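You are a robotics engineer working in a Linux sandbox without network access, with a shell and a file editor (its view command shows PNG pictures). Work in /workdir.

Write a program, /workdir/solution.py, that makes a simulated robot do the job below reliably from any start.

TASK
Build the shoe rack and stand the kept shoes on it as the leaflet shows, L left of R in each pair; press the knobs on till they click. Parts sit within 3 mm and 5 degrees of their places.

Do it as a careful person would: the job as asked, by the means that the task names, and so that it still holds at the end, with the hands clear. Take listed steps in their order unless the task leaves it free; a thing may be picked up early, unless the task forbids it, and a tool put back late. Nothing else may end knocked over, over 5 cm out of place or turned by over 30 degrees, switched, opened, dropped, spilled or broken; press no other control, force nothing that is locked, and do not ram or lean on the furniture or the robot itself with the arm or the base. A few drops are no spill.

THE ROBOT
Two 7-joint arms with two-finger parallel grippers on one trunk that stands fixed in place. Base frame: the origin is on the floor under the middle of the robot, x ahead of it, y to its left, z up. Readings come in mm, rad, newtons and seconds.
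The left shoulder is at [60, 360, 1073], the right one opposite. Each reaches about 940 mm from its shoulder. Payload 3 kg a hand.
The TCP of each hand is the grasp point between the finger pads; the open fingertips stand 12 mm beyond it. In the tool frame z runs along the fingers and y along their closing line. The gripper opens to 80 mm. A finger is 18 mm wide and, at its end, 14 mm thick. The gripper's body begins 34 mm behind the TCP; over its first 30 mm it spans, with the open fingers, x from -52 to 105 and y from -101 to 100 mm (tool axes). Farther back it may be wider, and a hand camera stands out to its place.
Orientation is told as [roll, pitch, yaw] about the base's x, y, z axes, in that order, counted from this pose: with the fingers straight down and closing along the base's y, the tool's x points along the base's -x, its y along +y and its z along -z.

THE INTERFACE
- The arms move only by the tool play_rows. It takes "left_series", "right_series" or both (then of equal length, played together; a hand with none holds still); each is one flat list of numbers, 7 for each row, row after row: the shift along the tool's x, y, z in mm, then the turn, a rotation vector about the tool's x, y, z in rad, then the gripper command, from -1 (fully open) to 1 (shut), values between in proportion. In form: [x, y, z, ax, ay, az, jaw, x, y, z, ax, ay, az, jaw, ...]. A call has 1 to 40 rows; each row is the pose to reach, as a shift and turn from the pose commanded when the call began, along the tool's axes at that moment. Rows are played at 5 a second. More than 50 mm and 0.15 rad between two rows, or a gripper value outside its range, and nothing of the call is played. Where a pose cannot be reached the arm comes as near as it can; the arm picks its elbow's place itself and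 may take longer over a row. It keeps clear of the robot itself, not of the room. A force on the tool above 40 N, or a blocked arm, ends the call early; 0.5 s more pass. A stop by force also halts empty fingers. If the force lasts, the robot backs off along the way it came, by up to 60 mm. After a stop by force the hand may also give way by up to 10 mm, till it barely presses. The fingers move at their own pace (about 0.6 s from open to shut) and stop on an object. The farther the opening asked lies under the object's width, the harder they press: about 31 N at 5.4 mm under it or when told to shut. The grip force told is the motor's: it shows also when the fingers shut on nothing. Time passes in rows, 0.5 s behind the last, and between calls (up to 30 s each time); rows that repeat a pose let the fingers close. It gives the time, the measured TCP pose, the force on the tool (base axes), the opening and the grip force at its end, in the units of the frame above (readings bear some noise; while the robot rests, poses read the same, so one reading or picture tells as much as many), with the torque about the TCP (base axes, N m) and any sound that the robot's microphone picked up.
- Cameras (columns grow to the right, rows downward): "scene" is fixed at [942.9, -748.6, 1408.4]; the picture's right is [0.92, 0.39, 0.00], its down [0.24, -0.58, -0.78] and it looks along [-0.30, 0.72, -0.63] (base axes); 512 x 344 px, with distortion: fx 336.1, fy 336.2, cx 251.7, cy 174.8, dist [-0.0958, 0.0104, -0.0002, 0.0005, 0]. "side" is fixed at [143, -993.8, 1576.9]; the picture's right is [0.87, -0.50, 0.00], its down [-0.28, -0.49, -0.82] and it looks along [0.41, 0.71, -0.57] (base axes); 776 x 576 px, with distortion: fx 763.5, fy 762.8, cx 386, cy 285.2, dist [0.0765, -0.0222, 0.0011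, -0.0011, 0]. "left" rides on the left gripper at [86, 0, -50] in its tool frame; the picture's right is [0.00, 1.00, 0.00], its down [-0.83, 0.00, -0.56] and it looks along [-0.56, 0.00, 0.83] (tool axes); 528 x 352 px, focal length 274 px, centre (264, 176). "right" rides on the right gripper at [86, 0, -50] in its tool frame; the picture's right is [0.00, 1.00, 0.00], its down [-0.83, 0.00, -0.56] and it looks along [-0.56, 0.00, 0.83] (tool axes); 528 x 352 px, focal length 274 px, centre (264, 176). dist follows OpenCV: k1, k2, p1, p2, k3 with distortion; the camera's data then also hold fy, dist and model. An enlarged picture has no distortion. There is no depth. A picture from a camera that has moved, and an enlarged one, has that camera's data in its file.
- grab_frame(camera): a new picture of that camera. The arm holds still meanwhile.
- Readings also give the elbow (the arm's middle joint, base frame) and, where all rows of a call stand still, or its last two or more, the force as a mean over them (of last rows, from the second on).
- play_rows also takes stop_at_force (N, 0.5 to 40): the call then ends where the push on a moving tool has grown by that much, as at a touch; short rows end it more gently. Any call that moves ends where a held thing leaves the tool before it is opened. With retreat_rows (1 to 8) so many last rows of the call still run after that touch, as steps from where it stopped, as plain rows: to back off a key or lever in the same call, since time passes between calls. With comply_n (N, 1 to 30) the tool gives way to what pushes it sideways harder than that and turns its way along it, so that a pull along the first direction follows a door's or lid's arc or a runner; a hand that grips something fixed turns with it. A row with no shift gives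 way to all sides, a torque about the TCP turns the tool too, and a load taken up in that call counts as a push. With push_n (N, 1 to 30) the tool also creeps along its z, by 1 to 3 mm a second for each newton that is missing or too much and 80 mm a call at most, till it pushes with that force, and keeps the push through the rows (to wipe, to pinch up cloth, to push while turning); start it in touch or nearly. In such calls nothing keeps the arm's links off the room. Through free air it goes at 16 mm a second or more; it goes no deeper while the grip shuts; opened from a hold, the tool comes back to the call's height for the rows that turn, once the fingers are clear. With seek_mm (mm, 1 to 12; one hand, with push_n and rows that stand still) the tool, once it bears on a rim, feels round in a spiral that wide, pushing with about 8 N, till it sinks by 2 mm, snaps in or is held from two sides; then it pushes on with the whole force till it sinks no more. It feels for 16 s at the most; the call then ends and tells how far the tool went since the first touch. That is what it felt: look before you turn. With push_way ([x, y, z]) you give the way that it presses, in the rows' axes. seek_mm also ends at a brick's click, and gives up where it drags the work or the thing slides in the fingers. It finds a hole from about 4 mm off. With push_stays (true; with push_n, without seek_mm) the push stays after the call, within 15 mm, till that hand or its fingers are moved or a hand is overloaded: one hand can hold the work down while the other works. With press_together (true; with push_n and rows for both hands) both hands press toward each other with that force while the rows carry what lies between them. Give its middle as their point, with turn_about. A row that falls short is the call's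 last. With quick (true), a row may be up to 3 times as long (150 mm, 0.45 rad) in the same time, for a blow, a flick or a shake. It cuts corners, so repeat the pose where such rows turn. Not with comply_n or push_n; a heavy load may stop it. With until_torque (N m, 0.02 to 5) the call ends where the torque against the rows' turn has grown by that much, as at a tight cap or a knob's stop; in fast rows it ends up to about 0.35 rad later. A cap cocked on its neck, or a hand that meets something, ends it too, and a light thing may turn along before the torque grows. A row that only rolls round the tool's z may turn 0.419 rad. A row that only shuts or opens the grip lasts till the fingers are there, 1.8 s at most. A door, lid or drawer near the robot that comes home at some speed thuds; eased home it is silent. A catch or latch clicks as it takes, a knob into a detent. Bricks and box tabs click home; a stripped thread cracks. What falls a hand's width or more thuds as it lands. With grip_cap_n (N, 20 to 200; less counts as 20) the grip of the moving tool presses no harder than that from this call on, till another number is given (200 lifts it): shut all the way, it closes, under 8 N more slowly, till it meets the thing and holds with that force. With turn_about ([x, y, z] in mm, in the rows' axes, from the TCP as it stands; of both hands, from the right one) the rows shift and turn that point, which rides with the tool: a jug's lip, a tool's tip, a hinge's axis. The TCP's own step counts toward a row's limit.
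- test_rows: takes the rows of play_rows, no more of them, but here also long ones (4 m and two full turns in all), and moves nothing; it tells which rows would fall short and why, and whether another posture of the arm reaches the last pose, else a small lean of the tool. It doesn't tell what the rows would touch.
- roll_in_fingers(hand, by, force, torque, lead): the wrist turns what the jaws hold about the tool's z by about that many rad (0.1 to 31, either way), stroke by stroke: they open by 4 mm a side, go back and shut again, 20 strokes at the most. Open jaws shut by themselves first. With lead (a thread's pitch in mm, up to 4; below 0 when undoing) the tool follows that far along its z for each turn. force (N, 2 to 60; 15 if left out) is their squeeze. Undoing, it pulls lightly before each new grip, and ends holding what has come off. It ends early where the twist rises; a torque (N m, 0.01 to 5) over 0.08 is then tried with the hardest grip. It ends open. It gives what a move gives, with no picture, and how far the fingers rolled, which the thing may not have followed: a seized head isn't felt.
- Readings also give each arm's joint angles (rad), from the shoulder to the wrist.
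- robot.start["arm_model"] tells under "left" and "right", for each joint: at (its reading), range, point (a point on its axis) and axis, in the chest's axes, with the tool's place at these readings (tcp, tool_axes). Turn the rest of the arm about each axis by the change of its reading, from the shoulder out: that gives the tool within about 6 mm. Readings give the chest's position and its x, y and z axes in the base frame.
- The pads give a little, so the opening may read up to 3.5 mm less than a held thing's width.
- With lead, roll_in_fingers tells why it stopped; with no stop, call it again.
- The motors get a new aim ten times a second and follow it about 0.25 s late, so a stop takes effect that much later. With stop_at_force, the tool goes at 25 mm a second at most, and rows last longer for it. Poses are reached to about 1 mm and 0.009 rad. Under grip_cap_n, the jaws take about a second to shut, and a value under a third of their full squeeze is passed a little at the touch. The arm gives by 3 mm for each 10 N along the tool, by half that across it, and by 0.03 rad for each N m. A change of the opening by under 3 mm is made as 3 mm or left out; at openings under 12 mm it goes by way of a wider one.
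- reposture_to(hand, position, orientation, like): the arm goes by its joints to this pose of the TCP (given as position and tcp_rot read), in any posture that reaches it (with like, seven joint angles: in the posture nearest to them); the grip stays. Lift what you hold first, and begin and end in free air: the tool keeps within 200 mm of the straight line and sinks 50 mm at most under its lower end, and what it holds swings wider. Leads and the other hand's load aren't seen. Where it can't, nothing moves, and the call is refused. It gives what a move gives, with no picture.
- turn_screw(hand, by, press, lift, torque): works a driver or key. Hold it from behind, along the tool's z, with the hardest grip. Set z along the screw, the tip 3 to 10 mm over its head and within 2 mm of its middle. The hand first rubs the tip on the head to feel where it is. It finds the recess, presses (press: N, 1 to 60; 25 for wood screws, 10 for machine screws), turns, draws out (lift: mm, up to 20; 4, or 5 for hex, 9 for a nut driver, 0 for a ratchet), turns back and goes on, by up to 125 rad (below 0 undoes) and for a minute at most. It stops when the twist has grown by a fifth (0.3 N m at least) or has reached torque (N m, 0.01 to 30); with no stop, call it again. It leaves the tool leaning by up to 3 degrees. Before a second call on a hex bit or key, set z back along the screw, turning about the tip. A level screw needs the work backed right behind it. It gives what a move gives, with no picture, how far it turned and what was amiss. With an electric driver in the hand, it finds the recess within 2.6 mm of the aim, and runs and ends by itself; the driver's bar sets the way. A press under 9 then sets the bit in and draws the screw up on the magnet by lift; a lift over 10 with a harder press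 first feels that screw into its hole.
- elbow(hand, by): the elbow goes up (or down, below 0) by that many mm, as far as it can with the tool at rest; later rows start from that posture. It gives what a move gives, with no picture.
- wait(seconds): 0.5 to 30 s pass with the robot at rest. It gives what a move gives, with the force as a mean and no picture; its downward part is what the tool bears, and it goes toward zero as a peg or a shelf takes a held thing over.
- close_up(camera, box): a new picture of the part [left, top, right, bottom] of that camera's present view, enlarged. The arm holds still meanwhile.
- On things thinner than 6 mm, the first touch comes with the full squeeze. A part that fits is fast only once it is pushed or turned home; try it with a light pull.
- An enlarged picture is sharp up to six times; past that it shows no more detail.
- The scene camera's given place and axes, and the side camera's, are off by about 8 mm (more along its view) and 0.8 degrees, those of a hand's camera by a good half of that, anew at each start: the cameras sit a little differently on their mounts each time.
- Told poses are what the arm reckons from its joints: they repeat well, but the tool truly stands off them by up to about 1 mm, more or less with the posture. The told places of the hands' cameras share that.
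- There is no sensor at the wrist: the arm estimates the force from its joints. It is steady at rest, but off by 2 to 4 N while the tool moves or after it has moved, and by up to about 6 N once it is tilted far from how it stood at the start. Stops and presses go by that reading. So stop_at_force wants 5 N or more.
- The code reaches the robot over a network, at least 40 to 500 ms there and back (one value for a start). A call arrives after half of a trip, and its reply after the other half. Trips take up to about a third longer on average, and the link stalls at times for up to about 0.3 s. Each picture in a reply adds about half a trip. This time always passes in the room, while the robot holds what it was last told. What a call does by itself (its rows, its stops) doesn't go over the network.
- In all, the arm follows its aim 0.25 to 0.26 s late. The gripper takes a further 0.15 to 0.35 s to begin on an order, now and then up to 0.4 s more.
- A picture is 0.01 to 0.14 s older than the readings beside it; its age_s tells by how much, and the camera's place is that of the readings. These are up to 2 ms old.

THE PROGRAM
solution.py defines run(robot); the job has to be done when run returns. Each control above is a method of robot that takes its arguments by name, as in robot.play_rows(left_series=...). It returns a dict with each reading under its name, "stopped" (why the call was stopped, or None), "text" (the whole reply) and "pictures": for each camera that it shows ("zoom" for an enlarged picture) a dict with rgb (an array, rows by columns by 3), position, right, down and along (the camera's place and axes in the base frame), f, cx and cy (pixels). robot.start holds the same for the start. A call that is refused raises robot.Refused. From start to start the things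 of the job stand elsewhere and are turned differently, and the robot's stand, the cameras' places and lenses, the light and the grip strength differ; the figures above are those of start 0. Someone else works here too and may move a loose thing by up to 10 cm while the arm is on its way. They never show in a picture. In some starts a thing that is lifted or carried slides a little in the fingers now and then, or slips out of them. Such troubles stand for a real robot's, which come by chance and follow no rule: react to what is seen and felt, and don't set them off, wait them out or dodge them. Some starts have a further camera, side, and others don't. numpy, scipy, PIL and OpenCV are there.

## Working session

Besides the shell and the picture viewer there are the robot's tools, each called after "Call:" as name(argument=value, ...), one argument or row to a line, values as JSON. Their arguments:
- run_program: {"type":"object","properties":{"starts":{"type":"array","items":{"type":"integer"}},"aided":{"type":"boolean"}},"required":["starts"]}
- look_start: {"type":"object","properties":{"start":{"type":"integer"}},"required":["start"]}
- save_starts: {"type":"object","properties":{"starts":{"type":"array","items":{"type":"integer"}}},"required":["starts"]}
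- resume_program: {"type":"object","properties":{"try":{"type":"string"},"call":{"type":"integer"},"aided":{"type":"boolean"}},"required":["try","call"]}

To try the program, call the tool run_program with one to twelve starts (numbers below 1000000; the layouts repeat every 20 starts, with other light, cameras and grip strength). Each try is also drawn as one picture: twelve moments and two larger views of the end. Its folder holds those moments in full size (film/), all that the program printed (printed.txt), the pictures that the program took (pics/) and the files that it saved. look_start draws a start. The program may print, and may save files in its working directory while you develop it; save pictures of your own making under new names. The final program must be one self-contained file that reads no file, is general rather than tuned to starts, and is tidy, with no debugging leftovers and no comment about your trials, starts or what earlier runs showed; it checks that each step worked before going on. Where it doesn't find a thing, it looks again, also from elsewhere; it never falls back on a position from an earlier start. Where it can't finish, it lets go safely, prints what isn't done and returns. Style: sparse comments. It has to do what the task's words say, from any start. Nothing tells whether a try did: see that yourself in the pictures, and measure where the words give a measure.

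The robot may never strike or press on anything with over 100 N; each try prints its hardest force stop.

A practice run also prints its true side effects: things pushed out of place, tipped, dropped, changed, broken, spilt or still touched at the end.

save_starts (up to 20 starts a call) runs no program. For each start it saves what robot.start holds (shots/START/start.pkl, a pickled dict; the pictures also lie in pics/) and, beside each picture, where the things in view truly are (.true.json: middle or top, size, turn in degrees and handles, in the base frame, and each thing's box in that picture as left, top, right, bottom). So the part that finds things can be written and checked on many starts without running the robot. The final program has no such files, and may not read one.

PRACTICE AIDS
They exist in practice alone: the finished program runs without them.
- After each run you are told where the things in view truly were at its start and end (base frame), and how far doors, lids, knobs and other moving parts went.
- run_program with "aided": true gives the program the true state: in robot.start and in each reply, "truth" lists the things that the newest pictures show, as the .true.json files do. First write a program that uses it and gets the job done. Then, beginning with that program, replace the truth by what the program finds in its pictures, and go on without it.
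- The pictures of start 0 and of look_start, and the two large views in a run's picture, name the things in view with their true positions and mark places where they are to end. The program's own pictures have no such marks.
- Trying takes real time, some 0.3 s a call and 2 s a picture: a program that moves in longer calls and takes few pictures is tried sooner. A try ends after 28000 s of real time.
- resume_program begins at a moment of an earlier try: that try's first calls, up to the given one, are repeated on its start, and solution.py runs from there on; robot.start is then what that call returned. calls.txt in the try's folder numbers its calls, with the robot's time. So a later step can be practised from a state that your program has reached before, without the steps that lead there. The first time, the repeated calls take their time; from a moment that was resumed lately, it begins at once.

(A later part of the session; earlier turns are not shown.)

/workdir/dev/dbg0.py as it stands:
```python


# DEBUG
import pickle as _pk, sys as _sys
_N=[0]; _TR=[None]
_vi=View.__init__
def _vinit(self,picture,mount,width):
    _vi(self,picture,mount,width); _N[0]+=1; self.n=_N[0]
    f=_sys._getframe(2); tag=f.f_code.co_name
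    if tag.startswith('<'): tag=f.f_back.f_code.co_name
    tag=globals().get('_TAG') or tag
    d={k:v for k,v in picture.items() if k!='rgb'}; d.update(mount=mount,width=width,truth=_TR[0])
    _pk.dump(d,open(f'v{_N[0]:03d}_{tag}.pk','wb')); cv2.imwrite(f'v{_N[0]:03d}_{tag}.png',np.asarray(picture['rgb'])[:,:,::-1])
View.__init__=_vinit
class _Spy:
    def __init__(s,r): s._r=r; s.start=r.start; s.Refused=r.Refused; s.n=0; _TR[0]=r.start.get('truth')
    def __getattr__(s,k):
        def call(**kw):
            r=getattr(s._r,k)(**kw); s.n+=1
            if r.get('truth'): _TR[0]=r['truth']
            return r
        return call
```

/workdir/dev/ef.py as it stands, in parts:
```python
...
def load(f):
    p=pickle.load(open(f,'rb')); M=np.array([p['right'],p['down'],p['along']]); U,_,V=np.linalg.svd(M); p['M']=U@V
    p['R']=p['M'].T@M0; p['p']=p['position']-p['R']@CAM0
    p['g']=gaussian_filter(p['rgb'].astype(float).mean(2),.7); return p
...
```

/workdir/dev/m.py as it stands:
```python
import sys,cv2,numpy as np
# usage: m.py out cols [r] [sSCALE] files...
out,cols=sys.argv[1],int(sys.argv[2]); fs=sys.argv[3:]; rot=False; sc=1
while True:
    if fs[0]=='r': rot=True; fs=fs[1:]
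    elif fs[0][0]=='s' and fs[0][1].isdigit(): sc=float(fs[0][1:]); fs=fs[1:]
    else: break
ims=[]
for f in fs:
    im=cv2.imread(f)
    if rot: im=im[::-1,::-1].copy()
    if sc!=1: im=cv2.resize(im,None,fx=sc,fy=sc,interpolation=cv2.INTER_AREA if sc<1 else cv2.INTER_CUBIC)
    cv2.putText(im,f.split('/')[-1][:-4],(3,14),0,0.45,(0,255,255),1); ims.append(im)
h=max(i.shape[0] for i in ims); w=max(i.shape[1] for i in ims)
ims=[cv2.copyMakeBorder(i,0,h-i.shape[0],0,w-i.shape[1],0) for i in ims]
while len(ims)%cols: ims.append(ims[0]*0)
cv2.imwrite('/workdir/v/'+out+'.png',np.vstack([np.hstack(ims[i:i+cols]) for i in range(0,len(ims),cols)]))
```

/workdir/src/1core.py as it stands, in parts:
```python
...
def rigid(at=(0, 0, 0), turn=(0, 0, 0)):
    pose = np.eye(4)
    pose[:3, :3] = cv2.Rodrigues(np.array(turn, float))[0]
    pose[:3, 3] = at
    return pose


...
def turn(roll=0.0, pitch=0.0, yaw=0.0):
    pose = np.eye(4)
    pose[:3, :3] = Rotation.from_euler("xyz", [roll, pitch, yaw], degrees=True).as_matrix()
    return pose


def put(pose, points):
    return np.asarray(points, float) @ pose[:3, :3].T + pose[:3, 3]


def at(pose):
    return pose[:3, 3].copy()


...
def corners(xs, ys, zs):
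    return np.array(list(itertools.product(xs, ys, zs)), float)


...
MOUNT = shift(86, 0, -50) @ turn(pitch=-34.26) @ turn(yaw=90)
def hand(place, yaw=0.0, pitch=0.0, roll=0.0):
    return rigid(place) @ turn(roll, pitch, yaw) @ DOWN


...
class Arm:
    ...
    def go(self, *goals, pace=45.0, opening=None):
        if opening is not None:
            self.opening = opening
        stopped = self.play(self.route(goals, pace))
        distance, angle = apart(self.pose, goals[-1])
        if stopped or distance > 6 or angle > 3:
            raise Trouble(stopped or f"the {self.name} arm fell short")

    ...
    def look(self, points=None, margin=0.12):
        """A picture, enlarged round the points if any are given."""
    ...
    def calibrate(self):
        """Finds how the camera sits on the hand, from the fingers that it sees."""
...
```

View /workdir/start0/pics/000_side.png

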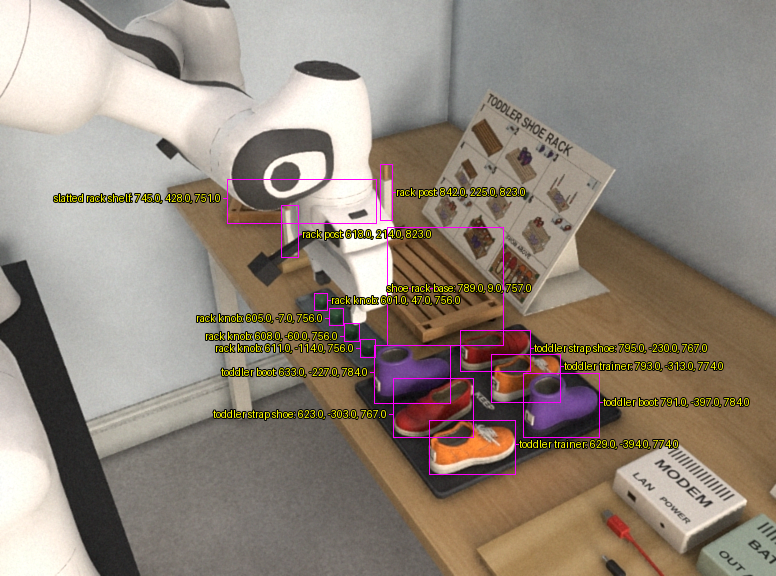

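```bash
cd /workdir && python dev/m.py a 3 r runs/007_start18/{p0,p1,p2,p2z,k0,k1,s0,s2,s4}.png && cat runs/007_start18/solution.py | tail -70; python -c "
import json
for t in json.load(open('shots/0/pics/000_side.true.json'))['things']: print(t)"
```

```text
    @property
    def R(s): return Rot.from_euler('xyz',s.st['r'][s.name+'_tcp_rot']).as_matrix()@DOWN
    def go(s,p=None,R=None,jaw=None,step=40,hold=0,**kw):
        p0,R0=s.p,s.R
        p=p0 if p is None else np.array(p,float); R=R0 if R is None else R
        if jaw is not None: s.jaw=jaw
        d=R0.T@(p-p0); w=Rot.from_matrix(R0.T@R).as_rotvec()
        n=int(max(np.linalg.norm(d)/step,np.linalg.norm(w)/0.14))+1
        rows=[]
        for i in list(range(1,n+1))+[n]*hold: rows+=[*(d*i/n),*(w*i/n),s.jaw]
        r=s.robot.play_rows(**{s.name+'_series':[float(x) for x in rows]},**kw)
        s.st['r']=r
        if r['stopped']: print('STOP',r['stopped'])
        if VERB: print(s.name,'go',p.round(1),'err',(s.p-p).round(1),np.degrees(Rot.from_matrix(s.R.T@R).magnitude()).round(2),'F',r[s.name+'_wrist_force'],'w',r[s.name+'_gripper_width'],r[s.name+'_finger_force'],'q',r[s.name+'_joint angles'])
        return r
    def cam_to(s,c,R):
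        return s.go(np.array(c)-R@np.array([86,0,-50.]),R)
    def zoom(s,X,size,name):
        R=s.R; c=s.p+R@np.array([86,0,-50.])
        M=np.array([[0,1,0],[-.8265,0,-.563],[-.563,0,.8265]])@R.T
        v=M@(np.array(X)-c); u=274.5*v[:2]/v[2]+[264,176]; h=274.5*size/2/v[2]
        box=[max(0,u[0]-1.5*h),max(0,u[1]-h),min(528,u[0]+1.5*h),min(352,u[1]+h)]
        r=s.robot.close_up(camera=s.name,box=[float(b) for b in box])
        save(r['pictures']['zoom'],name); return r
    def grab(s,name):
        r=s.robot.grab_frame(camera=s.name); save(r['pictures'][s.name],name); return r
def save(pic,name):
    cv2.imwrite(name+'.png',pic['rgb'][:,:,::-1]); pickle.dump(pic,open(name+'.pkl','wb'))
def truth(r,name): return [t for t in r['truth'] if name in t['name']]
def show(A,r,tag):
    A.st['r']=r; n=A.name
    ex={k:v for k,v in r.items() if not k.startswith(('left','right','chest')) and k not in('text','truth','pictures','time_s') and v}
    print(tag,A.p,np.degrees(r[n+'_tcp_rot']).round(1),'F',r[n+'_wrist_force'],'T',r[n+'_torque'],'w',r[n+'_gripper_width'],r[n+'_finger_force'],ex)
def fine(A,p,R,n=3):
    e=[]
    for i in range(n):
        A.go(p,R); e.append(((A.p-p).round(1).tolist(),float(np.degrees(Rot.from_matrix(A.R.T@R).magnitude()).round(2))))
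    print('fine',e)
def J(w): return 1-w/40
def run(robot):
    st={'r':robot.start}; L=Arm(robot,'left',st); Rr=Arm(robot,'right',st)
    B=truth(robot.start,'base')[0]; b=np.array(B['centre']); S=truth(robot.start,'shelf')[0]
    P=truth(robot.start,'rack post'); K=truth(robot.start,'knob')
    X=b+Rot.from_euler('z',B['yaw']+90,degrees=True).apply([-68,-147,17])
    Rr.cam_to(X+[0,-330,180],ori(90,-35))
    p=np.array(P[0]['centre']); R=ori(P[0]['yaw']+90)
    L.go([p[0],p[1],1000],R,jaw=J(40)); fine(L,[p[0],p[1],920],R,4)
    show(L,L.go([p[0],p[1],869],R,step=10),'down'); fine(L,[p[0],p[1],869],R,2)
    show(L,L.go(jaw=1),'shut'); L.grab('p0')
    show(L,L.go(L.p+[0,0,30],step=6),'up');L.grab('p1'); L.go(L.p+[0,-100,80])
    R=ori(B['yaw']+90); L.go(X+[0,0,190],R); fine(L,X+[0,0,107+16+4],R,3); L.grab('p2'); L.zoom(X+[0,0,10],60,'p2z'); Rr.grab('p2r'); Rr.zoom(X+[0,0,10],70,'p2rz');Rr.zoom(L.p+[-20,0,50],190,'hand1')
    show(L,L.go(L.p+[0,0,-23],step=3,stop_at_force=8),'insert')
    if L.p[2]>885:
        show(L,L.go(hold=4,push_n=10,seek_mm=4),'seek')
    Rr.zoom(X+[0,0,10],70,'p3rz')
    show(L,L.go(jaw=J(40)),'open'); L.go(L.p+[0,0,80])
    k=np.array(K[3]['centre']); L.go([k[0],k[1],960],ori(0)); L.go([k[0]-40,k[1],850],ori(0,0)); fine(L,[k[0],k[1],790],ori(0),1); fine(L,[k[0],k[1],764],ori(0),2)
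    show(L,L.go(jaw=1),'shut knob'); L.grab('k0'); L.go(L.p+[-20,0,200]); L.go(X+[0,0,200]); fine(L,X+[0,0,137.5+20+4],ori(0),3); L.grab('k1'); Rr.zoom(X+[0,0,140],70,'k1rz')
    show(L,L.go(L.p+[0,0,-22],step=2,stop_at_force=8),'knob8'); Rr.zoom(X+[0,0,140],70,'k2rz')
    show(L,L.go(hold=10,push_n=25),'knob25'); Rr.zoom(X+[0,0,140],70,'k3rz')
    show(L,L.go(jaw=J(40)),'open'); L.go(L.p+[0,0,80])
    L.go(R=ori(-90)); Rr.zoom(L.p+[0,0,50],230,'hand2')
    Rr.go([450,-300,1050],ori(60,-20))
    Rs=Rot.from_euler('z',S['yaw']+90,degrees=True); g=np.array(S['centre'])+Rs.apply([0,79,11]); R=ori(S['yaw']+90)
    L.go([g[0],g[1],1000],R,jaw=J(26)); fine(L,g+[0,0,30],R,2); L.grab('s0')
    show(L,L.go(g+[0,0,-8],step=3,stop_at_force=6),'shelf touch')
    L.go(L.p+[0,0,2.5]); show(L,L.go(jaw=1,hold=3),'shelf shut'); L.grab('s1')
    r=L.go(L.p+[0,0,40],step=5,hold=4); show(L,r,'lift'); r=L.grab('s2'); print(truth(r,'shelf'))
    show(L,L.go(L.p+[0,0,160],step=20,hold=4),'lift'); r=L.grab('s3'); print(truth(r,'shelf'))
    show(L,robot.wait(seconds=20),'wait'); r=L.grab('s4'); print(truth(r,'shelf'))
{'name': 'shoe rack base', 'centre': [789.0, 9.0, 757.0], 'size': [320.0, 168.0, 34.0], 'yaw': -92.0, 'tilt': 0, 'foot_top_z': [740.0, 774.0], 'box': [387, 227, 503, 345]}
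{'name': 'slatted rack shelf', 'centre': [745.0, 428.0, 751.0], 'size': [168.0, 320.0, 22.0], 'yaw': 59.0, 'tilt': 0, 'foot_top_z': [740.0, 762.0], 'box': [227, 179, 376, 223]}
{'name': 'rack post', 'centre': [618.0, 214.0, 823.0], 'size': [18.0, 18.0, 154.0], 'yaw': -87.0, 'tilt': 0, 'foot_top_z': [746.0, 899.0], 'box': [281, 205, 298, 257]}
{'name': 'rack post', 'centre': [692.0, 217.0, 823.0], 'size': [18.0, 18.0, 154.0], 'yaw': -87.0, 'tilt': 0, 'foot_top_z': [746.0, 899.0]}
{'name': 'rack post', 'centre': [767.0, 221.0, 823.0], 'size': [18.0, 18.0, 154.0], 'yaw': -87.0, 'tilt': 0, 'foot_top_z': [746.0, 899.0]}
{'name': 'rack post', 'centre': [842.0, 225.0, 823.0], 'size': [18.0, 18.0, 154.0], 'yaw': -87.0, 'tilt': 0, 'foot_top_z': [746.0, 899.0], 'box': [380, 164, 392, 220]}
{'name': 'toddler boot', 'centre': [791.0, -397.0, 784.0], 'size': [56.0, 134.0, 80.0], 'yaw': -87.0, 'tilt': 0, 'foot_top_z': [744.0, 824.0], 'box': [523, 373, 599, 437]}
{'name': 'toddler boot', 'centre': [633.0, -227.0, 784.0], 'size': [56.0, 134.0, 80.0], 'yaw': -94.0, 'tilt': 0, 'foot_top_z': [744.0, 824.0], 'box': [374, 345, 450, 403]}
{'name': 'toddler strap shoe', 'centre': [623.0, -303.0, 767.0], 'size': [54.0, 134.0, 45.0], 'yaw': 91.0, 'tilt': 0, 'foot_top_z': [744.0, 789.0], 'box': [393, 378, 473, 437]}
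{'name': 'toddler strap shoe', 'centre': [795.0, -230.0, 767.0], 'size': [54.0, 134.0, 45.0], 'yaw': -93.0, 'tilt': 0, 'foot_top_z': [744.0, 789.0], 'box': [460, 330, 530, 371]}
{'name': 'toddler trainer', 'centre': [629.0, -394.0, 774.0], 'size': [52.0, 134.0, 60.0], 'yaw': -95.0, 'tilt': 0, 'foot_top_z': [744.0, 804.0], 'box': [429, 420, 515, 474]}
{'name': 'toddler trainer', 'centre': [793.0, -313.0, 774.0], 'size': [52.0, 134.0, 60.0], 'yaw': -89.0, 'tilt': 0, 'foot_top_z': [744.0, 804.0], 'box': [491, 354, 560, 402]}
{'name': 'rack knob', 'centre': [601.0, 47.0, 756.0], 'size': [25.0, 25.0, 25.0], 'yaw': 93.0, 'tilt': 0, 'foot_top_z': [744.0, 769.0], 'box': [314, 293, 327, 310]}
{'name': 'rack knob', 'centre': [605.0, -7.0, 756.0], 'size': [25.0, 25.0, 25.0], 'yaw': 93.0, 'tilt': 0, 'foot_top_z': [744.0, 769.0], 'box': [329, 308, 343, 325]}
{'name': 'rack knob', 'centre': [608.0, -60.0, 756.0], 'size': [25.0, 25.0, 25.0], 'yaw': 93.0, 'tilt': 0, 'foot_top_z': [744.0, 769.0], 'box': [344, 323, 359, 341]}
{'name': 'rack knob', 'centre': [611.0, -114.0, 756.0], 'size': [25.0, 25.0, 25.0], 'yaw': 93.0, 'tilt': 0, 'foot_top_z': [744.0, 769.0], 'box': [360, 339, 375, 357]}
```

View /workdir/v/a.png

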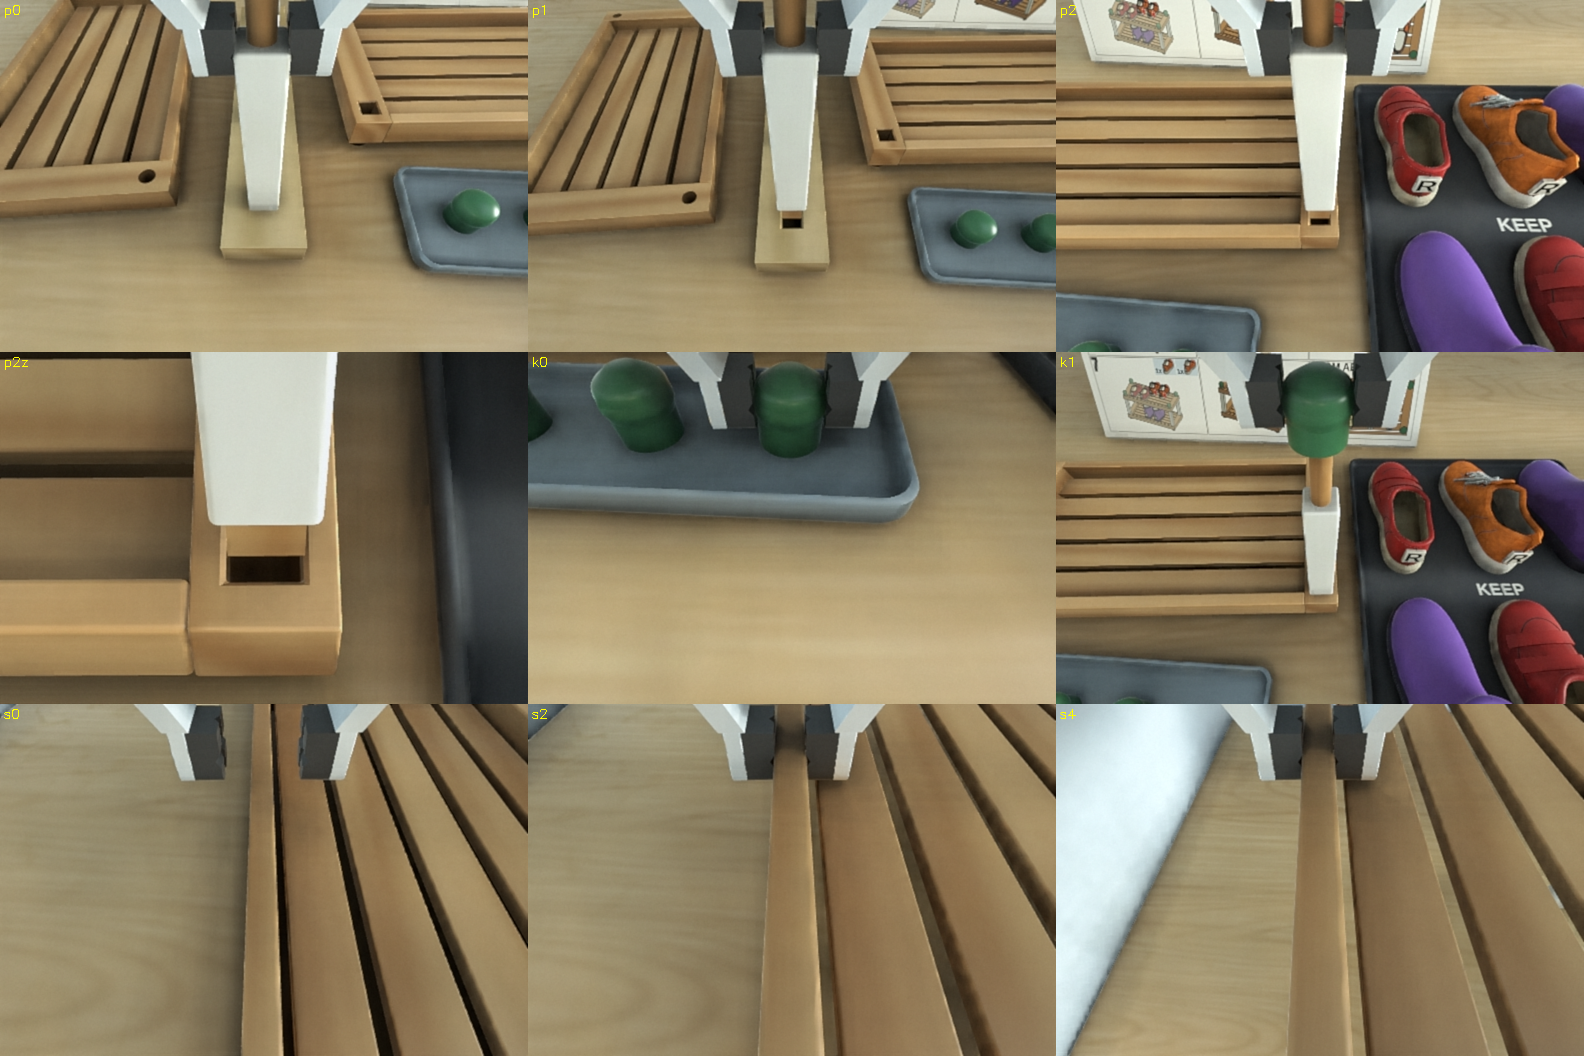

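```bash
cd /workdir && python dev/m.py a 2 r s1.4 runs/008_start5/v001*.png runs/008_start5/v005*.png runs/008_start3/v001*.png runs/008_start3/v005*.png; cat dev/summ2.py; python dev/summ2.py 2>/dev/null || (cd dev; python summ2.py)
```

```text
import pickle,json,glob
for s in range(20):
    th={}
    for c in ['scene','side','left','right']:
        for t in json.load(open(f'shots/{s}/pics/000_{c}.true.json'))['things']:
            th[(t['name'],tuple(t['centre']))]=t
    o=[]
    seen={}
    for t in th.values():
        n=t['name'].split()[-1]
        seen[n]=seen.get(n,0)+1
        if n in('post','knob') and seen[n]>1: continue
        o.append(f"{n[:4]} {t['centre'][0]:.0f},{t['centre'][1]:.0f}/{t['yaw']:.0f}")
    print(s,' '.join(o), {(t['name'][-4:],tuple(t['size']),tuple(t['foot_top_z'])) for t in th.values()} if s in(0,) else len({(t['name'],tuple(t['size']),tuple(t['foot_top_z'])) for t in th.values()}))
0 base 789,9/-92 shel 745,428/59 post 618,214/-87 boot 791,-397/-87 boot 633,-227/-94 shoe 623,-303/91 shoe 795,-230/-93 trai 629,-394/-95 trai 793,-313/-89 knob 601,47/93 {('base', (320.0, 168.0, 34.0), (740.0, 774.0)), ('boot', (56.0, 134.0, 80.0), (744.0, 824.0)), ('iner', (52.0, 134.0, 60.0), (744.0, 804.0)), ('shoe', (54.0, 134.0, 45.0), (744.0, 789.0)), ('knob', (25.0, 25.0, 25.0), (744.0, 769.0)), ('post', (18.0, 18.0, 154.0), (746.0, 899.0)), ('helf', (168.0, 320.0, 22.0), (740.0, 762.0))}
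1 base 656,51/-90 shel 629,494/124 post 487,262/-89 boot 685,-346/-86 boot 523,-179/-93 shoe 523,-263/-87 shoe 685,-179/-92 trai 523,-346/-94 trai 685,-262/-88 knob 499,97/81 7
2 base 744,13/-90 shel 724,378/-92 post 604,226/-89 boot 791,-404/-88 boot 636,-231/-95 shoe 633,-315/-89 shoe 791,-227/103 trai 629,-398/-96 trai 794,-321/-90 knob 592,85/91 7
3 base 653,-47/-92 shel 693,367/-95 post 498,185/-93 boot 691,-458/-88 boot 535,-285/-95 shoe 532,-369/-89 shoe 697,-291/-94 trai 529,-452/-96 trai 694,-374/-90 knob 468,7/98 7
4 base 699,69/-90 shel 710,480/105 post 544,280/-88 boot 745,-343/-86 boot 584,-176/-93 shoe 583,-260/-87 shoe 746,-177/-92 trai 583,-343/-94 trai 745,-260/-88 knob 548,122/90 7
5 base 685,49/-89 shel 676,472/-114 post 490,287/-90 boot 669,-345/-85 boot 504,-181/-92 shoe 506,-265/-86 shoe 666,-179/-91 trai 507,-348/-93 trai 668,-262/-87 knob 502,147/88 7
6 base 586,100/-91 shel 521,493/-100 post 417,333/-94 boot 587,-299/-88 boot 430,-127/-95 shoe 427,-211/-89 shoe 592,-132/-94 trai 425,-294/-96 trai 589,-215/-90 knob 430,200/81 7
7 base 672,49/-89 shel 654,493/118 post 511,268/-87 boot 689,-353/-86 boot 527,-186/-93 shoe 527,-270/-87 shoe 689,-186/-92 trai 527,-353/-94 trai 689,-269/-88 knob 517,159/86 7
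8 base 712,105/-84 shel 677,522/105 post 532,326/-89 boot 739,-303/-86 boot 577,-136/-93 shoe 577,-220/-87 shoe 739,-136/-92 trai 577,-303/-94 trai 739,-219/-88 knob 529,146/87 7
9 base 705,58/-96 shel 610,502/29 post 552,276/-90 boot 738,-353/-88 boot 582,-181/-95 shoe 579,-264/-89 shoe 744,-186/-94 trai 576,-347/-96 trai 741,-269/-90 knob 517,110/87 7
10 base 705,48/-90 shel 648,498/-15 post 560,262/-88 boot 739,-353/-86 boot 577,-186/-93 shoe 577,-270/-87 shoe 739,-186/-92 trai 577,-353/-94 trai 739,-269/-88 knob 529,84/92 7
11 base 623,-57/-96 shel 578,340/98 post 439,183/-88 boot 626,-457/-86 boot 465,-289/-93 shoe 464,-373/-87 shoe 627,-290/-92 trai 464,-456/-94 trai 626,-373/-88 knob 434,15/88 7
12 base 663,105/-85 shel 542,540/-165 post 494,318/-89 boot 695,-294/-84 boot 526,-134/-91 shoe 530,-218/-85 shoe 688,-127/-90 trai 533,-301/-92 trai 691,-210/-86 knob 494,145/81 7
13 base 703,109/-94 shel 699,513/-86 post 559,325/-92 boot 727,-303/-85 boot 563,-139/-92 shoe 564,-223/-86 shoe 725,-136/-91 trai 565,-306/-93 trai 726,-219/-87 knob 523,181/87 7
14 base 604,9/-92 shel 554,446/3 post 464,237/-93 boot 636,-401/-84 boot 468,-240/-91 shoe 471,-324/-85 shoe 630,-234/-90 trai 474,-407/-92 trai 633,-317/-86 knob 444,60/82 7
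15 base 696,69/-91 shel 700,446/98 post 563,274/-89 boot 723,-354/-88 boot 566,-182/-95 shoe 563,-265/-89 shoe 728,-187/-94 trai 561,-348/-96 trai 725,-270/-90 knob 528,138/96 7
16 base 551,149/-88 shel 476,546/101 post 380,368/-90 boot 579,-250/-84 boot 411,-90/-91 shoe 414,-174/-85 shoe 572,-83/-90 trai 417,-257/-92 trai 576,-166/-86 knob 368,226/92 7
17 base 558,-1/-86 shel 517,444/-47 post 484,221/-86 boot 565,-401/-86 boot 404,-234/-93 shoe 403,-318/-87 shoe 566,-235/-92 trai 403,-401/-94 trai 565,-318/-88 knob 378,90/96 bloc 521,224/-86 8
18 base 556,103/-89 shel 575,485/-86 post 415,328/-90 boot 577,-294/-87 boot 417,-125/-94 shoe 416,-209/-88 shoe 579,-127/-93 trai 415,-292/-95 trai 578,-210/-89 knob 408,194/86 7
19 base 744,-44/-87 shel 756,379/-81 post 577,166/-86 boot 782,-448/-86 boot 620,-281/-93 shoe 620,-365/-87 shoe 784,-263/-96 trai 620,-448/-94 trai 782,-364/-88 knob 581,23/83 7
```

View /workdir/v/a.png

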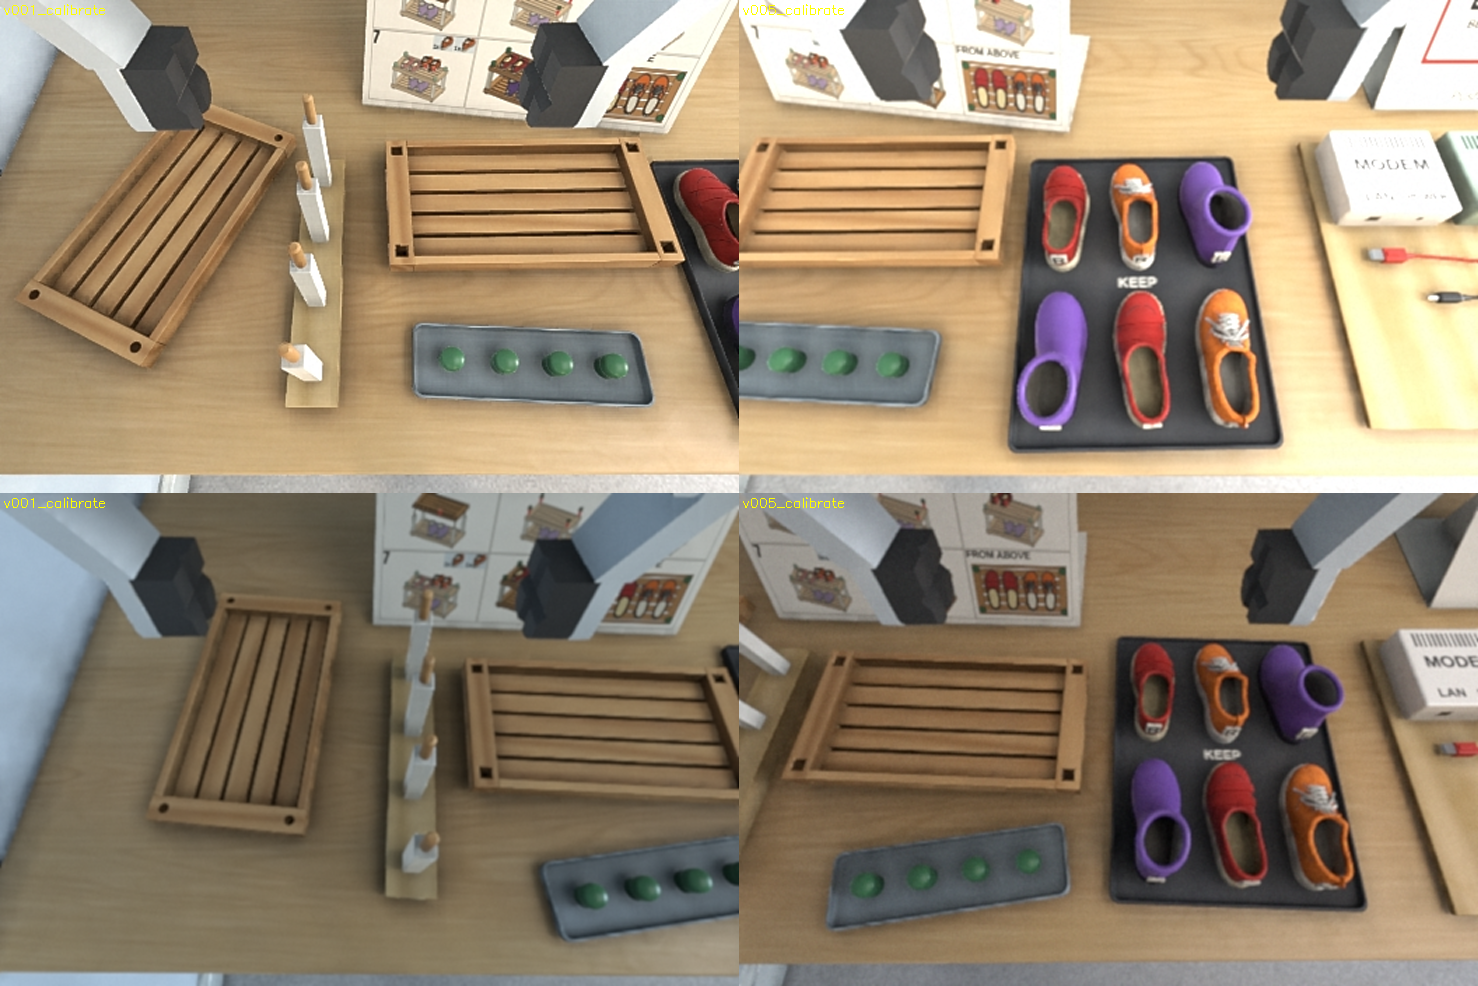

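```bash
cd /workdir && cat > dev/e2.py <<'E'
def run(robot):
    global _TAG
    robot=_Spy(robot); T=robot.start['truth']; _pk.dump(T,open('truth.pkk','wb'))
    L,R=Arm(robot,'left'),Arm(robot,'right')
    L.go(hand([520,230,1100],0,10)); R.go(hand([520,-230,1100],0,10))
    for A in(L,R): print(A.calibrate(),(at(A.mount)-at(MOUNT)).round(1))
    g=lambda n:[t for t in T if n in t['name']]
    b=np.array(g('base')[0]['centre']); 
    def see(A,H,tag,t=None):
        global _TAG
        try: A.go(H)
        except Trouble as e: print(tag,e)
        _TAG=tag
        if t is None: A.look()
        else: A.look(put(rigid(t['centre'])@turn(yaw=t['yaw']),corners((-.5,.5),(-.5,.5),(-.5,.5))*t['size']))
    R.go(hand([400,-430,1080]))
    see(L,hand([b[0]-110,b[1]+90,1080],30,5),'Ls1')
    see(L,hand([b[0]-110,b[1]+380,1080],-30,5),'Ls2')
    p=g('rack post')[0]; c=np.array(p['centre'])
    see(L,hand([c[0]-50,c[1],990]),'postA',p); see(L,hand([c[0],c[1],930]),'postB',p); L.go(hand([c[0],c[1],1000]))
    p=g('knob')[0]; c=np.array(p['centre'])
    see(L,hand([c[0],c[1],990]),'knobA',p); see(L,hand([c[0],c[1],900]),'knobB',p); L.go(hand([c[0],c[1],1000]))
    L.go(hand([400,430,1080]))
    for i,p in enumerate(g('toddler')):
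        c=np.array(p['centre']); see(R,hand([c[0]-125,c[1],910]),f'shoeA_{i}',p); see(R,hand([c[0]-25,c[1],870]),f'shoeB_{i}',p)
E
cat src/1core.py dev/dbg0.py dev/e2.py > solution.py
```

```text
(no output)
```

Call:
run_program(
  starts=[20,22,29,31,37,39],
  aided=true,
)

```text
start 20: the program ran to its end; ended at 66 s after 54 calls; force stops 0; side effects: none; picture: runs/009_start20/film.png
truly, at the start (base frame, mm): shoe rack base middle [789.0, 9.0, 757.0], turned -92.0 degrees; slatted rack shelf middle [745.0, 428.0, 751.0], turned 59.0 degrees; rack post middle [618.0, 214.0, 823.0], turned -87.0 degrees; rack post middle [692.0, 217.0, 823.0], turned -87.0 degrees; rack post middle [767.0, 221.0, 823.0], turned -87.0 degrees; rack post middle [842.0, 225.0, 823.0], turned -87.0 degrees; toddler boot middle [791.0, -397.0, 784.0], turned -87.0 degrees; toddler boot middle [633.0, -227.0, 784.0], turned -94.0 degrees; toddler strap shoe middle [623.0, -303.0, 767.0], turned 91.0 degrees; toddler strap shoe middle [795.0, -230.0, 767.0], turned -93.0 degrees; toddler trainer middle [629.0, -394.0, 774.0], turned -95.0 degrees; toddler trainer middle [793.0, -313.0, 774.0], turned -89.0 degrees; rack knob middle [601.0, 47.0, 756.0], turned 93.0 degrees; rack knob middle [605.0, -7.0, 756.0], turned 93.0 degrees; rack knob middle [608.0, -60.0, 756.0], turned 93.0 degrees; rack knob middle [611.0, -114.0, 756.0], turned 93.0 degrees
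truly, at the end (base frame, mm): shoe rack base middle [789.0, 9.0, 757.0], turned -92.0 degrees; slatted rack shelf middle [745.0, 428.0, 751.0], turned 59.0 degrees; rack post middle [618.0, 214.0, 823.0], turned -87.0 degrees; rack post middle [692.0, 217.0, 823.0], turned -87.0 degrees; rack post middle [767.0, 221.0, 823.0], turned -87.0 degrees; rack post middle [842.0, 225.0, 823.0], turned -87.0 degrees; toddler boot middle [791.0, -397.0, 784.0], turned -87.0 degrees; toddler boot middle [633.0, -227.0, 784.0], turned -94.0 degrees; toddler strap shoe middle [623.0, -303.0, 767.0], turned 91.0 degrees; toddler strap shoe middle [795.0, -230.0, 767.0], turned -93.0 degrees; toddler trainer middle [629.0, -394.0, 774.0], turned -95.0 degrees; toddler trainer middle [793.0, -313.0, 774.0], turned -89.0 degrees; rack knob middle [601.0, 47.0, 756.0], turned 93.0 degrees; rack knob middle [605.0, -7.0, 756.0], turned 93.0 degrees; rack knob middle [608.0, -60.0, 756.0], turned 93.0 degrees; rack knob middle [611.0, -114.0, 756.0], turned 93.0 degrees
True [-4.8  3.1  5.4]
True [-6.5 -1.3  6.1]

start 22: the program ran to its end; ended at 64 s after 54 calls; force stops 0; side effects: none; picture: runs/009_start22/film.png
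truly, at the start (base frame, mm): shoe rack base middle [744.0, 13.0, 757.0], turned -90.0 degrees; slatted rack shelf middle [724.0, 377.0, 751.0], turned -92.0 degrees; rack post middle [604.0, 226.0, 823.0], turned -89.0 degrees; rack post middle [679.0, 227.0, 823.0], turned -89.0 degrees; rack post middle [754.0, 228.0, 823.0], turned -89.0 degrees; rack post middle [829.0, 230.0, 823.0], turned -89.0 degrees; toddler boot middle [791.0, -405.0, 784.0], turned -88.0 degrees; toddler boot middle [636.0, -231.0, 784.0], turned -95.0 degrees; toddler strap shoe middle [632.0, -315.0, 767.0], turned -89.0 degrees; toddler strap shoe middle [791.0, -227.0, 767.0], turned 103.0 degrees; toddler trainer middle [629.0, -398.0, 774.0], turned -96.0 degrees; toddler trainer middle [794.0, -321.0, 774.0], turned -90.0 degrees; rack knob middle [592.0, 85.0, 756.0], turned 91.0 degrees; rack knob middle [593.0, 31.0, 756.0], turned 91.0 degrees; rack knob middle [594.0, -23.0, 756.0], turned 91.0 degrees; rack knob middle [595.0, -77.0, 756.0], turned 91.0 degrees
truly, at the end (base frame, mm): shoe rack base middle [744.0, 13.0, 757.0], turned -90.0 degrees; slatted rack shelf middle [724.0, 377.0, 751.0], turned -92.0 degrees; rack post middle [604.0, 226.0, 823.0], turned -89.0 degrees; rack post middle [679.0, 227.0, 823.0], turned -89.0 degrees; rack post middle [754.0, 228.0, 823.0], turned -89.0 degrees; rack post middle [829.0, 230.0, 823.0], turned -89.0 degrees; toddler boot middle [791.0, -405.0, 784.0], turned -88.0 degrees; toddler boot middle [636.0, -231.0, 784.0], turned -95.0 degrees; toddler strap shoe middle [632.0, -315.0, 767.0], turned -89.0 degrees; toddler strap shoe middle [791.0, -227.0, 767.0], turned 103.0 degrees; toddler trainer middle [629.0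, -398.0, 774.0], turned -96.0 degrees; toddler trainer middle [794.0, -321.0, 774.0], turned -90.0 degrees; rack knob middle [592.0, 85.0, 756.0], turned 91.0 degrees; rack knob middle [593.0, 31.0, 756.0], turned 91.0 degrees; rack knob middle [594.0, -23.0, 756.0], turned 91.0 degrees; rack knob middle [595.0, -77.0, 756.0], turned 91.0 degrees
True [-1.6  5.  -0.3]
True [-7.4  0.5  7.1]

start 29: the program ran to its end; ended at 64 s after 54 calls; force stops 0; side effects: none; picture: runs/009_start29/film.png
truly, at the start (base frame, mm): shoe rack base middle [705.0, 58.0, 757.0], turned -96.0 degrees; slatted rack shelf middle [611.0, 502.0, 751.0], turned 29.0 degrees; rack post middle [552.0, 276.0, 823.0], turned -90.0 degrees; rack post middle [627.0, 276.0, 823.0], turned -90.0 degrees; rack post middle [702.0, 275.0, 823.0], turned -90.0 degrees; rack post middle [777.0, 275.0, 823.0], turned -90.0 degrees; toddler boot middle [738.0, -353.0, 784.0], turned -88.0 degrees; toddler boot middle [582.0, -181.0, 784.0], turned -95.0 degrees; toddler strap shoe middle [579.0, -265.0, 767.0], turned -89.0 degrees; toddler strap shoe middle [744.0, -186.0, 767.0], turned -94.0 degrees; toddler trainer middle [576.0, -348.0, 774.0], turned -96.0 degrees; toddler trainer middle [741.0, -269.0, 774.0], turned -90.0 degrees; rack knob middle [517.0, 110.0, 756.0], turned 87.0 degrees; rack knob middle [515.0, 56.0, 756.0], turned 87.0 degrees; rack knob middle [512.0, 2.0, 756.0], turned 87.0 degrees; rack knob middle [509.0, -52.0, 756.0], turned 87.0 degrees
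truly, at the end (base frame, mm): shoe rack base middle [705.0, 58.0, 757.0], turned -96.0 degrees; slatted rack shelf middle [611.0, 502.0, 751.0], turned 29.0 degrees; rack post middle [552.0, 276.0, 823.0], turned -90.0 degrees; rack post middle [627.0, 276.0, 823.0], turned -90.0 degrees; rack post middle [702.0, 275.0, 823.0], turned -90.0 degrees; rack post middle [777.0, 275.0, 823.0], turned -90.0 degrees; toddler boot middle [738.0, -353.0, 784.0], turned -88.0 degrees; toddler boot middle [582.0, -181.0, 784.0], turned -95.0 degrees; toddler strap shoe middle [579.0, -265.0, 767.0], turned -89.0 degrees; toddler strap shoe middle [744.0, -186.0, 767.0], turned -94.0 degrees; toddler trainer middle [576.0, -348.0, 774.0], turned -96.0 degrees; toddler trainer middle [741.0, -269.0, 774.0], turned -90.0 degrees; rack knob middle [517.0, 110.0, 756.0], turned 87.0 degrees; rack knob middle [515.0, 56.0, 756.0], turned 87.0 degrees; rack knob middle [512.0, 2.0, 756.0], turned 87.0 degrees; rack knob middle [509.0, -52.0, 756.0], turned 87.0 degrees
False [-2.9 -2.5 11.6]
True [ 5.2 -1.4  4.8]

start 31: the program ran to its end; ended at 62 s after 54 calls; force stops 0; side effects: none; picture: runs/009_start31/film.png
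truly, at the start (base frame, mm): shoe rack base middle [623.0, -57.0, 757.0], turned -96.0 degrees; slatted rack shelf middle [578.0, 340.0, 751.0], turned 98.0 degrees; rack post middle [438.0, 183.0, 823.0], turned -88.0 degrees; rack post middle [513.0, 186.0, 823.0], turned -88.0 degrees; rack post middle [588.0, 189.0, 823.0], turned -88.0 degrees; rack post middle [663.0, 193.0, 823.0], turned -88.0 degrees; toddler boot middle [626.0, -457.0, 784.0], turned -86.0 degrees; toddler boot middle [465.0, -289.0, 784.0], turned -93.0 degrees; toddler strap shoe middle [465.0, -373.0, 767.0], turned -87.0 degrees; toddler strap shoe middle [627.0, -290.0, 767.0], turned -92.0 degrees; toddler trainer middle [464.0, -456.0, 774.0], turned -94.0 degrees; toddler trainer middle [627.0, -373.0, 774.0], turned -88.0 degrees; rack knob middle [434.0, 15.0, 756.0], turned 88.0 degrees; rack knob middle [432.0, -39.0, 756.0], turned 88.0 degrees; rack knob middle [431.0, -93.0, 756.0], turned 88.0 degrees; rack knob middle [429.0, -147.0, 756.0], turned 88.0 degrees
truly, at the end (base frame, mm): shoe rack base middle [623.0, -57.0, 757.0], turned -96.0 degrees; slatted rack shelf middle [578.0, 340.0, 751.0], turned 98.0 degrees; rack post middle [438.0, 183.0, 823.0], turned -88.0 degrees; rack post middle [513.0, 186.0, 823.0], turned -88.0 degrees; rack post middle [588.0, 189.0, 823.0], turned -88.0 degrees; rack post middle [663.0, 193.0, 823.0], turned -88.0 degrees; toddler boot middle [626.0, -457.0, 784.0], turned -86.0 degrees; toddler boot middle [465.0, -289.0, 784.0], turned -93.0 degrees; toddler strap shoe middle [465.0, -373.0, 767.0], turned -87.0 degrees; toddler strap shoe middle [627.0, -290.0, 767.0], turned -92.0 degrees; toddler trainer middle [464.0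, -456.0, 774.0], turned -94.0 degrees; toddler trainer middle [627.0, -373.0, 774.0], turned -88.0 degrees; rack knob middle [434.0, 15.0, 756.0], turned 88.0 degrees; rack knob middle [432.0, -39.0, 756.0], turned 88.0 degrees; rack knob middle [431.0, -93.0, 756.0], turned 88.0 degrees; rack knob middle [429.0, -147.0, 756.0], turned 88.0 degrees
True [ 0.1 -1.2  0.5]
True [-0.1 -0.7  1.3]

start 37: the program ran to its end; ended at 70 s after 54 calls; force stops 0; side effects: none; picture: runs/009_start37/film.png
truly, at the start (base frame, mm): shoe rack base middle [558.0, -1.0, 757.0], turned -86.0 degrees; slatted rack shelf middle [517.0, 444.0, 751.0], turned -47.0 degrees; rack post middle [409.0, 216.0, 823.0], turned -86.0 degrees; rack post middle [484.0, 221.0, 823.0], turned -86.0 degrees; rack post middle [559.0, 226.0, 823.0], turned -86.0 degrees; rack post middle [634.0, 231.0, 823.0], turned -86.0 degrees; toddler boot middle [565.0, -401.0, 784.0], turned -86.0 degrees; toddler boot middle [404.0, -234.0, 784.0], turned -93.0 degrees; toddler strap shoe middle [403.0, -318.0, 767.0], turned -87.0 degrees; toddler strap shoe middle [566.0, -235.0, 767.0], turned -92.0 degrees; toddler trainer middle [403.0, -401.0, 774.0], turned -94.0 degrees; toddler trainer middle [565.0, -318.0, 774.0], turned -88.0 degrees; rack knob middle [378.0, 90.0, 756.0], turned 96.0 degrees; rack knob middle [384.0, 36.0, 756.0], turned 96.0 degrees; rack knob middle [390.0, -17.0, 756.0], turned 96.0 degrees; rack knob middle [396.0, -71.0, 756.0], turned 96.0 degrees
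truly, at the end (base frame, mm): shoe rack base middle [558.0, -1.0, 757.0], turned -86.0 degrees; slatted rack shelf middle [517.0, 444.0, 751.0], turned -47.0 degrees; rack post middle [409.0, 216.0, 823.0], turned -86.0 degrees; rack post middle [484.0, 221.0, 823.0], turned -86.0 degrees; rack post middle [559.0, 226.0, 823.0], turned -86.0 degrees; rack post middle [634.0, 231.0, 823.0], turned -86.0 degrees; toddler boot middle [565.0, -401.0, 784.0], turned -86.0 degrees; toddler boot middle [404.0, -234.0, 784.0], turned -93.0 degrees; toddler strap shoe middle [403.0, -318.0, 767.0], turned -87.0 degrees; toddler strap shoe middle [566.0, -235.0, 767.0], turned -92.0 degrees; toddler trainer middle [403.0, -401.0, 774.0], turned -94.0 degrees; toddler trainer middle [565.0, -318.0, 774.0], turned -88.0 degrees; rack knob middle [378.0, 90.0, 756.0], turned 96.0 degrees; rack knob middle [384.0, 36.0, 756.0], turned 96.0 degrees; rack knob middle [390.0, -17.0, 756.0], turned 96.0 degrees; rack knob middle [396.0, -71.0, 756.0], turned 96.0 degrees
True [-6.1  5.5  5.2]
True [ 3.   1.5 -2.3]
shoeA_2 the right arm fell short
shoeA_4 the right arm fell short

start 39: the program ran to its end; ended at 73 s after 54 calls; force stops 0; side effects: none; picture: runs/009_start39/film.png
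truly, at the start (base frame, mm): shoe rack base middle [744.0, -44.0, 757.0], turned -87.0 degrees; slatted rack shelf middle [756.0, 379.0, 751.0], turned -81.0 degrees; rack post middle [577.0, 166.0, 823.0], turned -86.0 degrees; rack post middle [651.0, 172.0, 823.0], turned -86.0 degrees; rack post middle [726.0, 177.0, 823.0], turned -86.0 degrees; rack post middle [801.0, 183.0, 823.0], turned -86.0 degrees; toddler boot middle [782.0, -448.0, 784.0], turned -86.0 degrees; toddler boot middle [620.0, -281.0, 784.0], turned -93.0 degrees; toddler strap shoe middle [620.0, -365.0, 767.0], turned -87.0 degrees; toddler strap shoe middle [784.0, -263.0, 767.0], turned -96.0 degrees; toddler trainer middle [620.0, -448.0, 774.0], turned -94.0 degrees; toddler trainer middle [782.0, -364.0, 774.0], turned -88.0 degrees; rack knob middle [581.0, 23.0, 756.0], turned 83.0 degrees; rack knob middle [574.0, -31.0, 756.0], turned 83.0 degrees; rack knob middle [568.0, -84.0, 756.0], turned 83.0 degrees; rack knob middle [562.0, -138.0, 756.0], turned 83.0 degrees
truly, at the end (base frame, mm): shoe rack base middle [744.0, -44.0, 757.0], turned -87.0 degrees; slatted rack shelf middle [756.0, 379.0, 751.0], turned -81.0 degrees; rack post middle [577.0, 166.0, 823.0], turned -86.0 degrees; rack post middle [651.0, 172.0, 823.0], turned -86.0 degrees; rack post middle [726.0, 177.0, 823.0], turned -86.0 degrees; rack post middle [801.0, 183.0, 823.0], turned -86.0 degrees; toddler boot middle [782.0, -448.0, 784.0], turned -86.0 degrees; toddler boot middle [620.0, -281.0, 784.0], turned -93.0 degrees; toddler strap shoe middle [620.0, -365.0, 767.0], turned -87.0 degrees; toddler strap shoe middle [784.0, -263.0, 767.0], turned -96.0 degrees; toddler trainer middle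 [620.0, -448.0, 774.0], turned -94.0 degrees; toddler trainer middle [782.0, -364.0, 774.0], turned -88.0 degrees; rack knob middle [581.0, 23.0, 756.0], turned 83.0 degrees; rack knob middle [574.0, -31.0, 756.0], turned 83.0 degrees; rack knob middle [568.0, -84.0, 756.0], turned 83.0 degrees; rack knob middle [562.0, -138.0, 756.0], turned 83.0 degrees
True [ 4.4  2.6 -4.9]
True [-1.8 -1.3  1.4]
```

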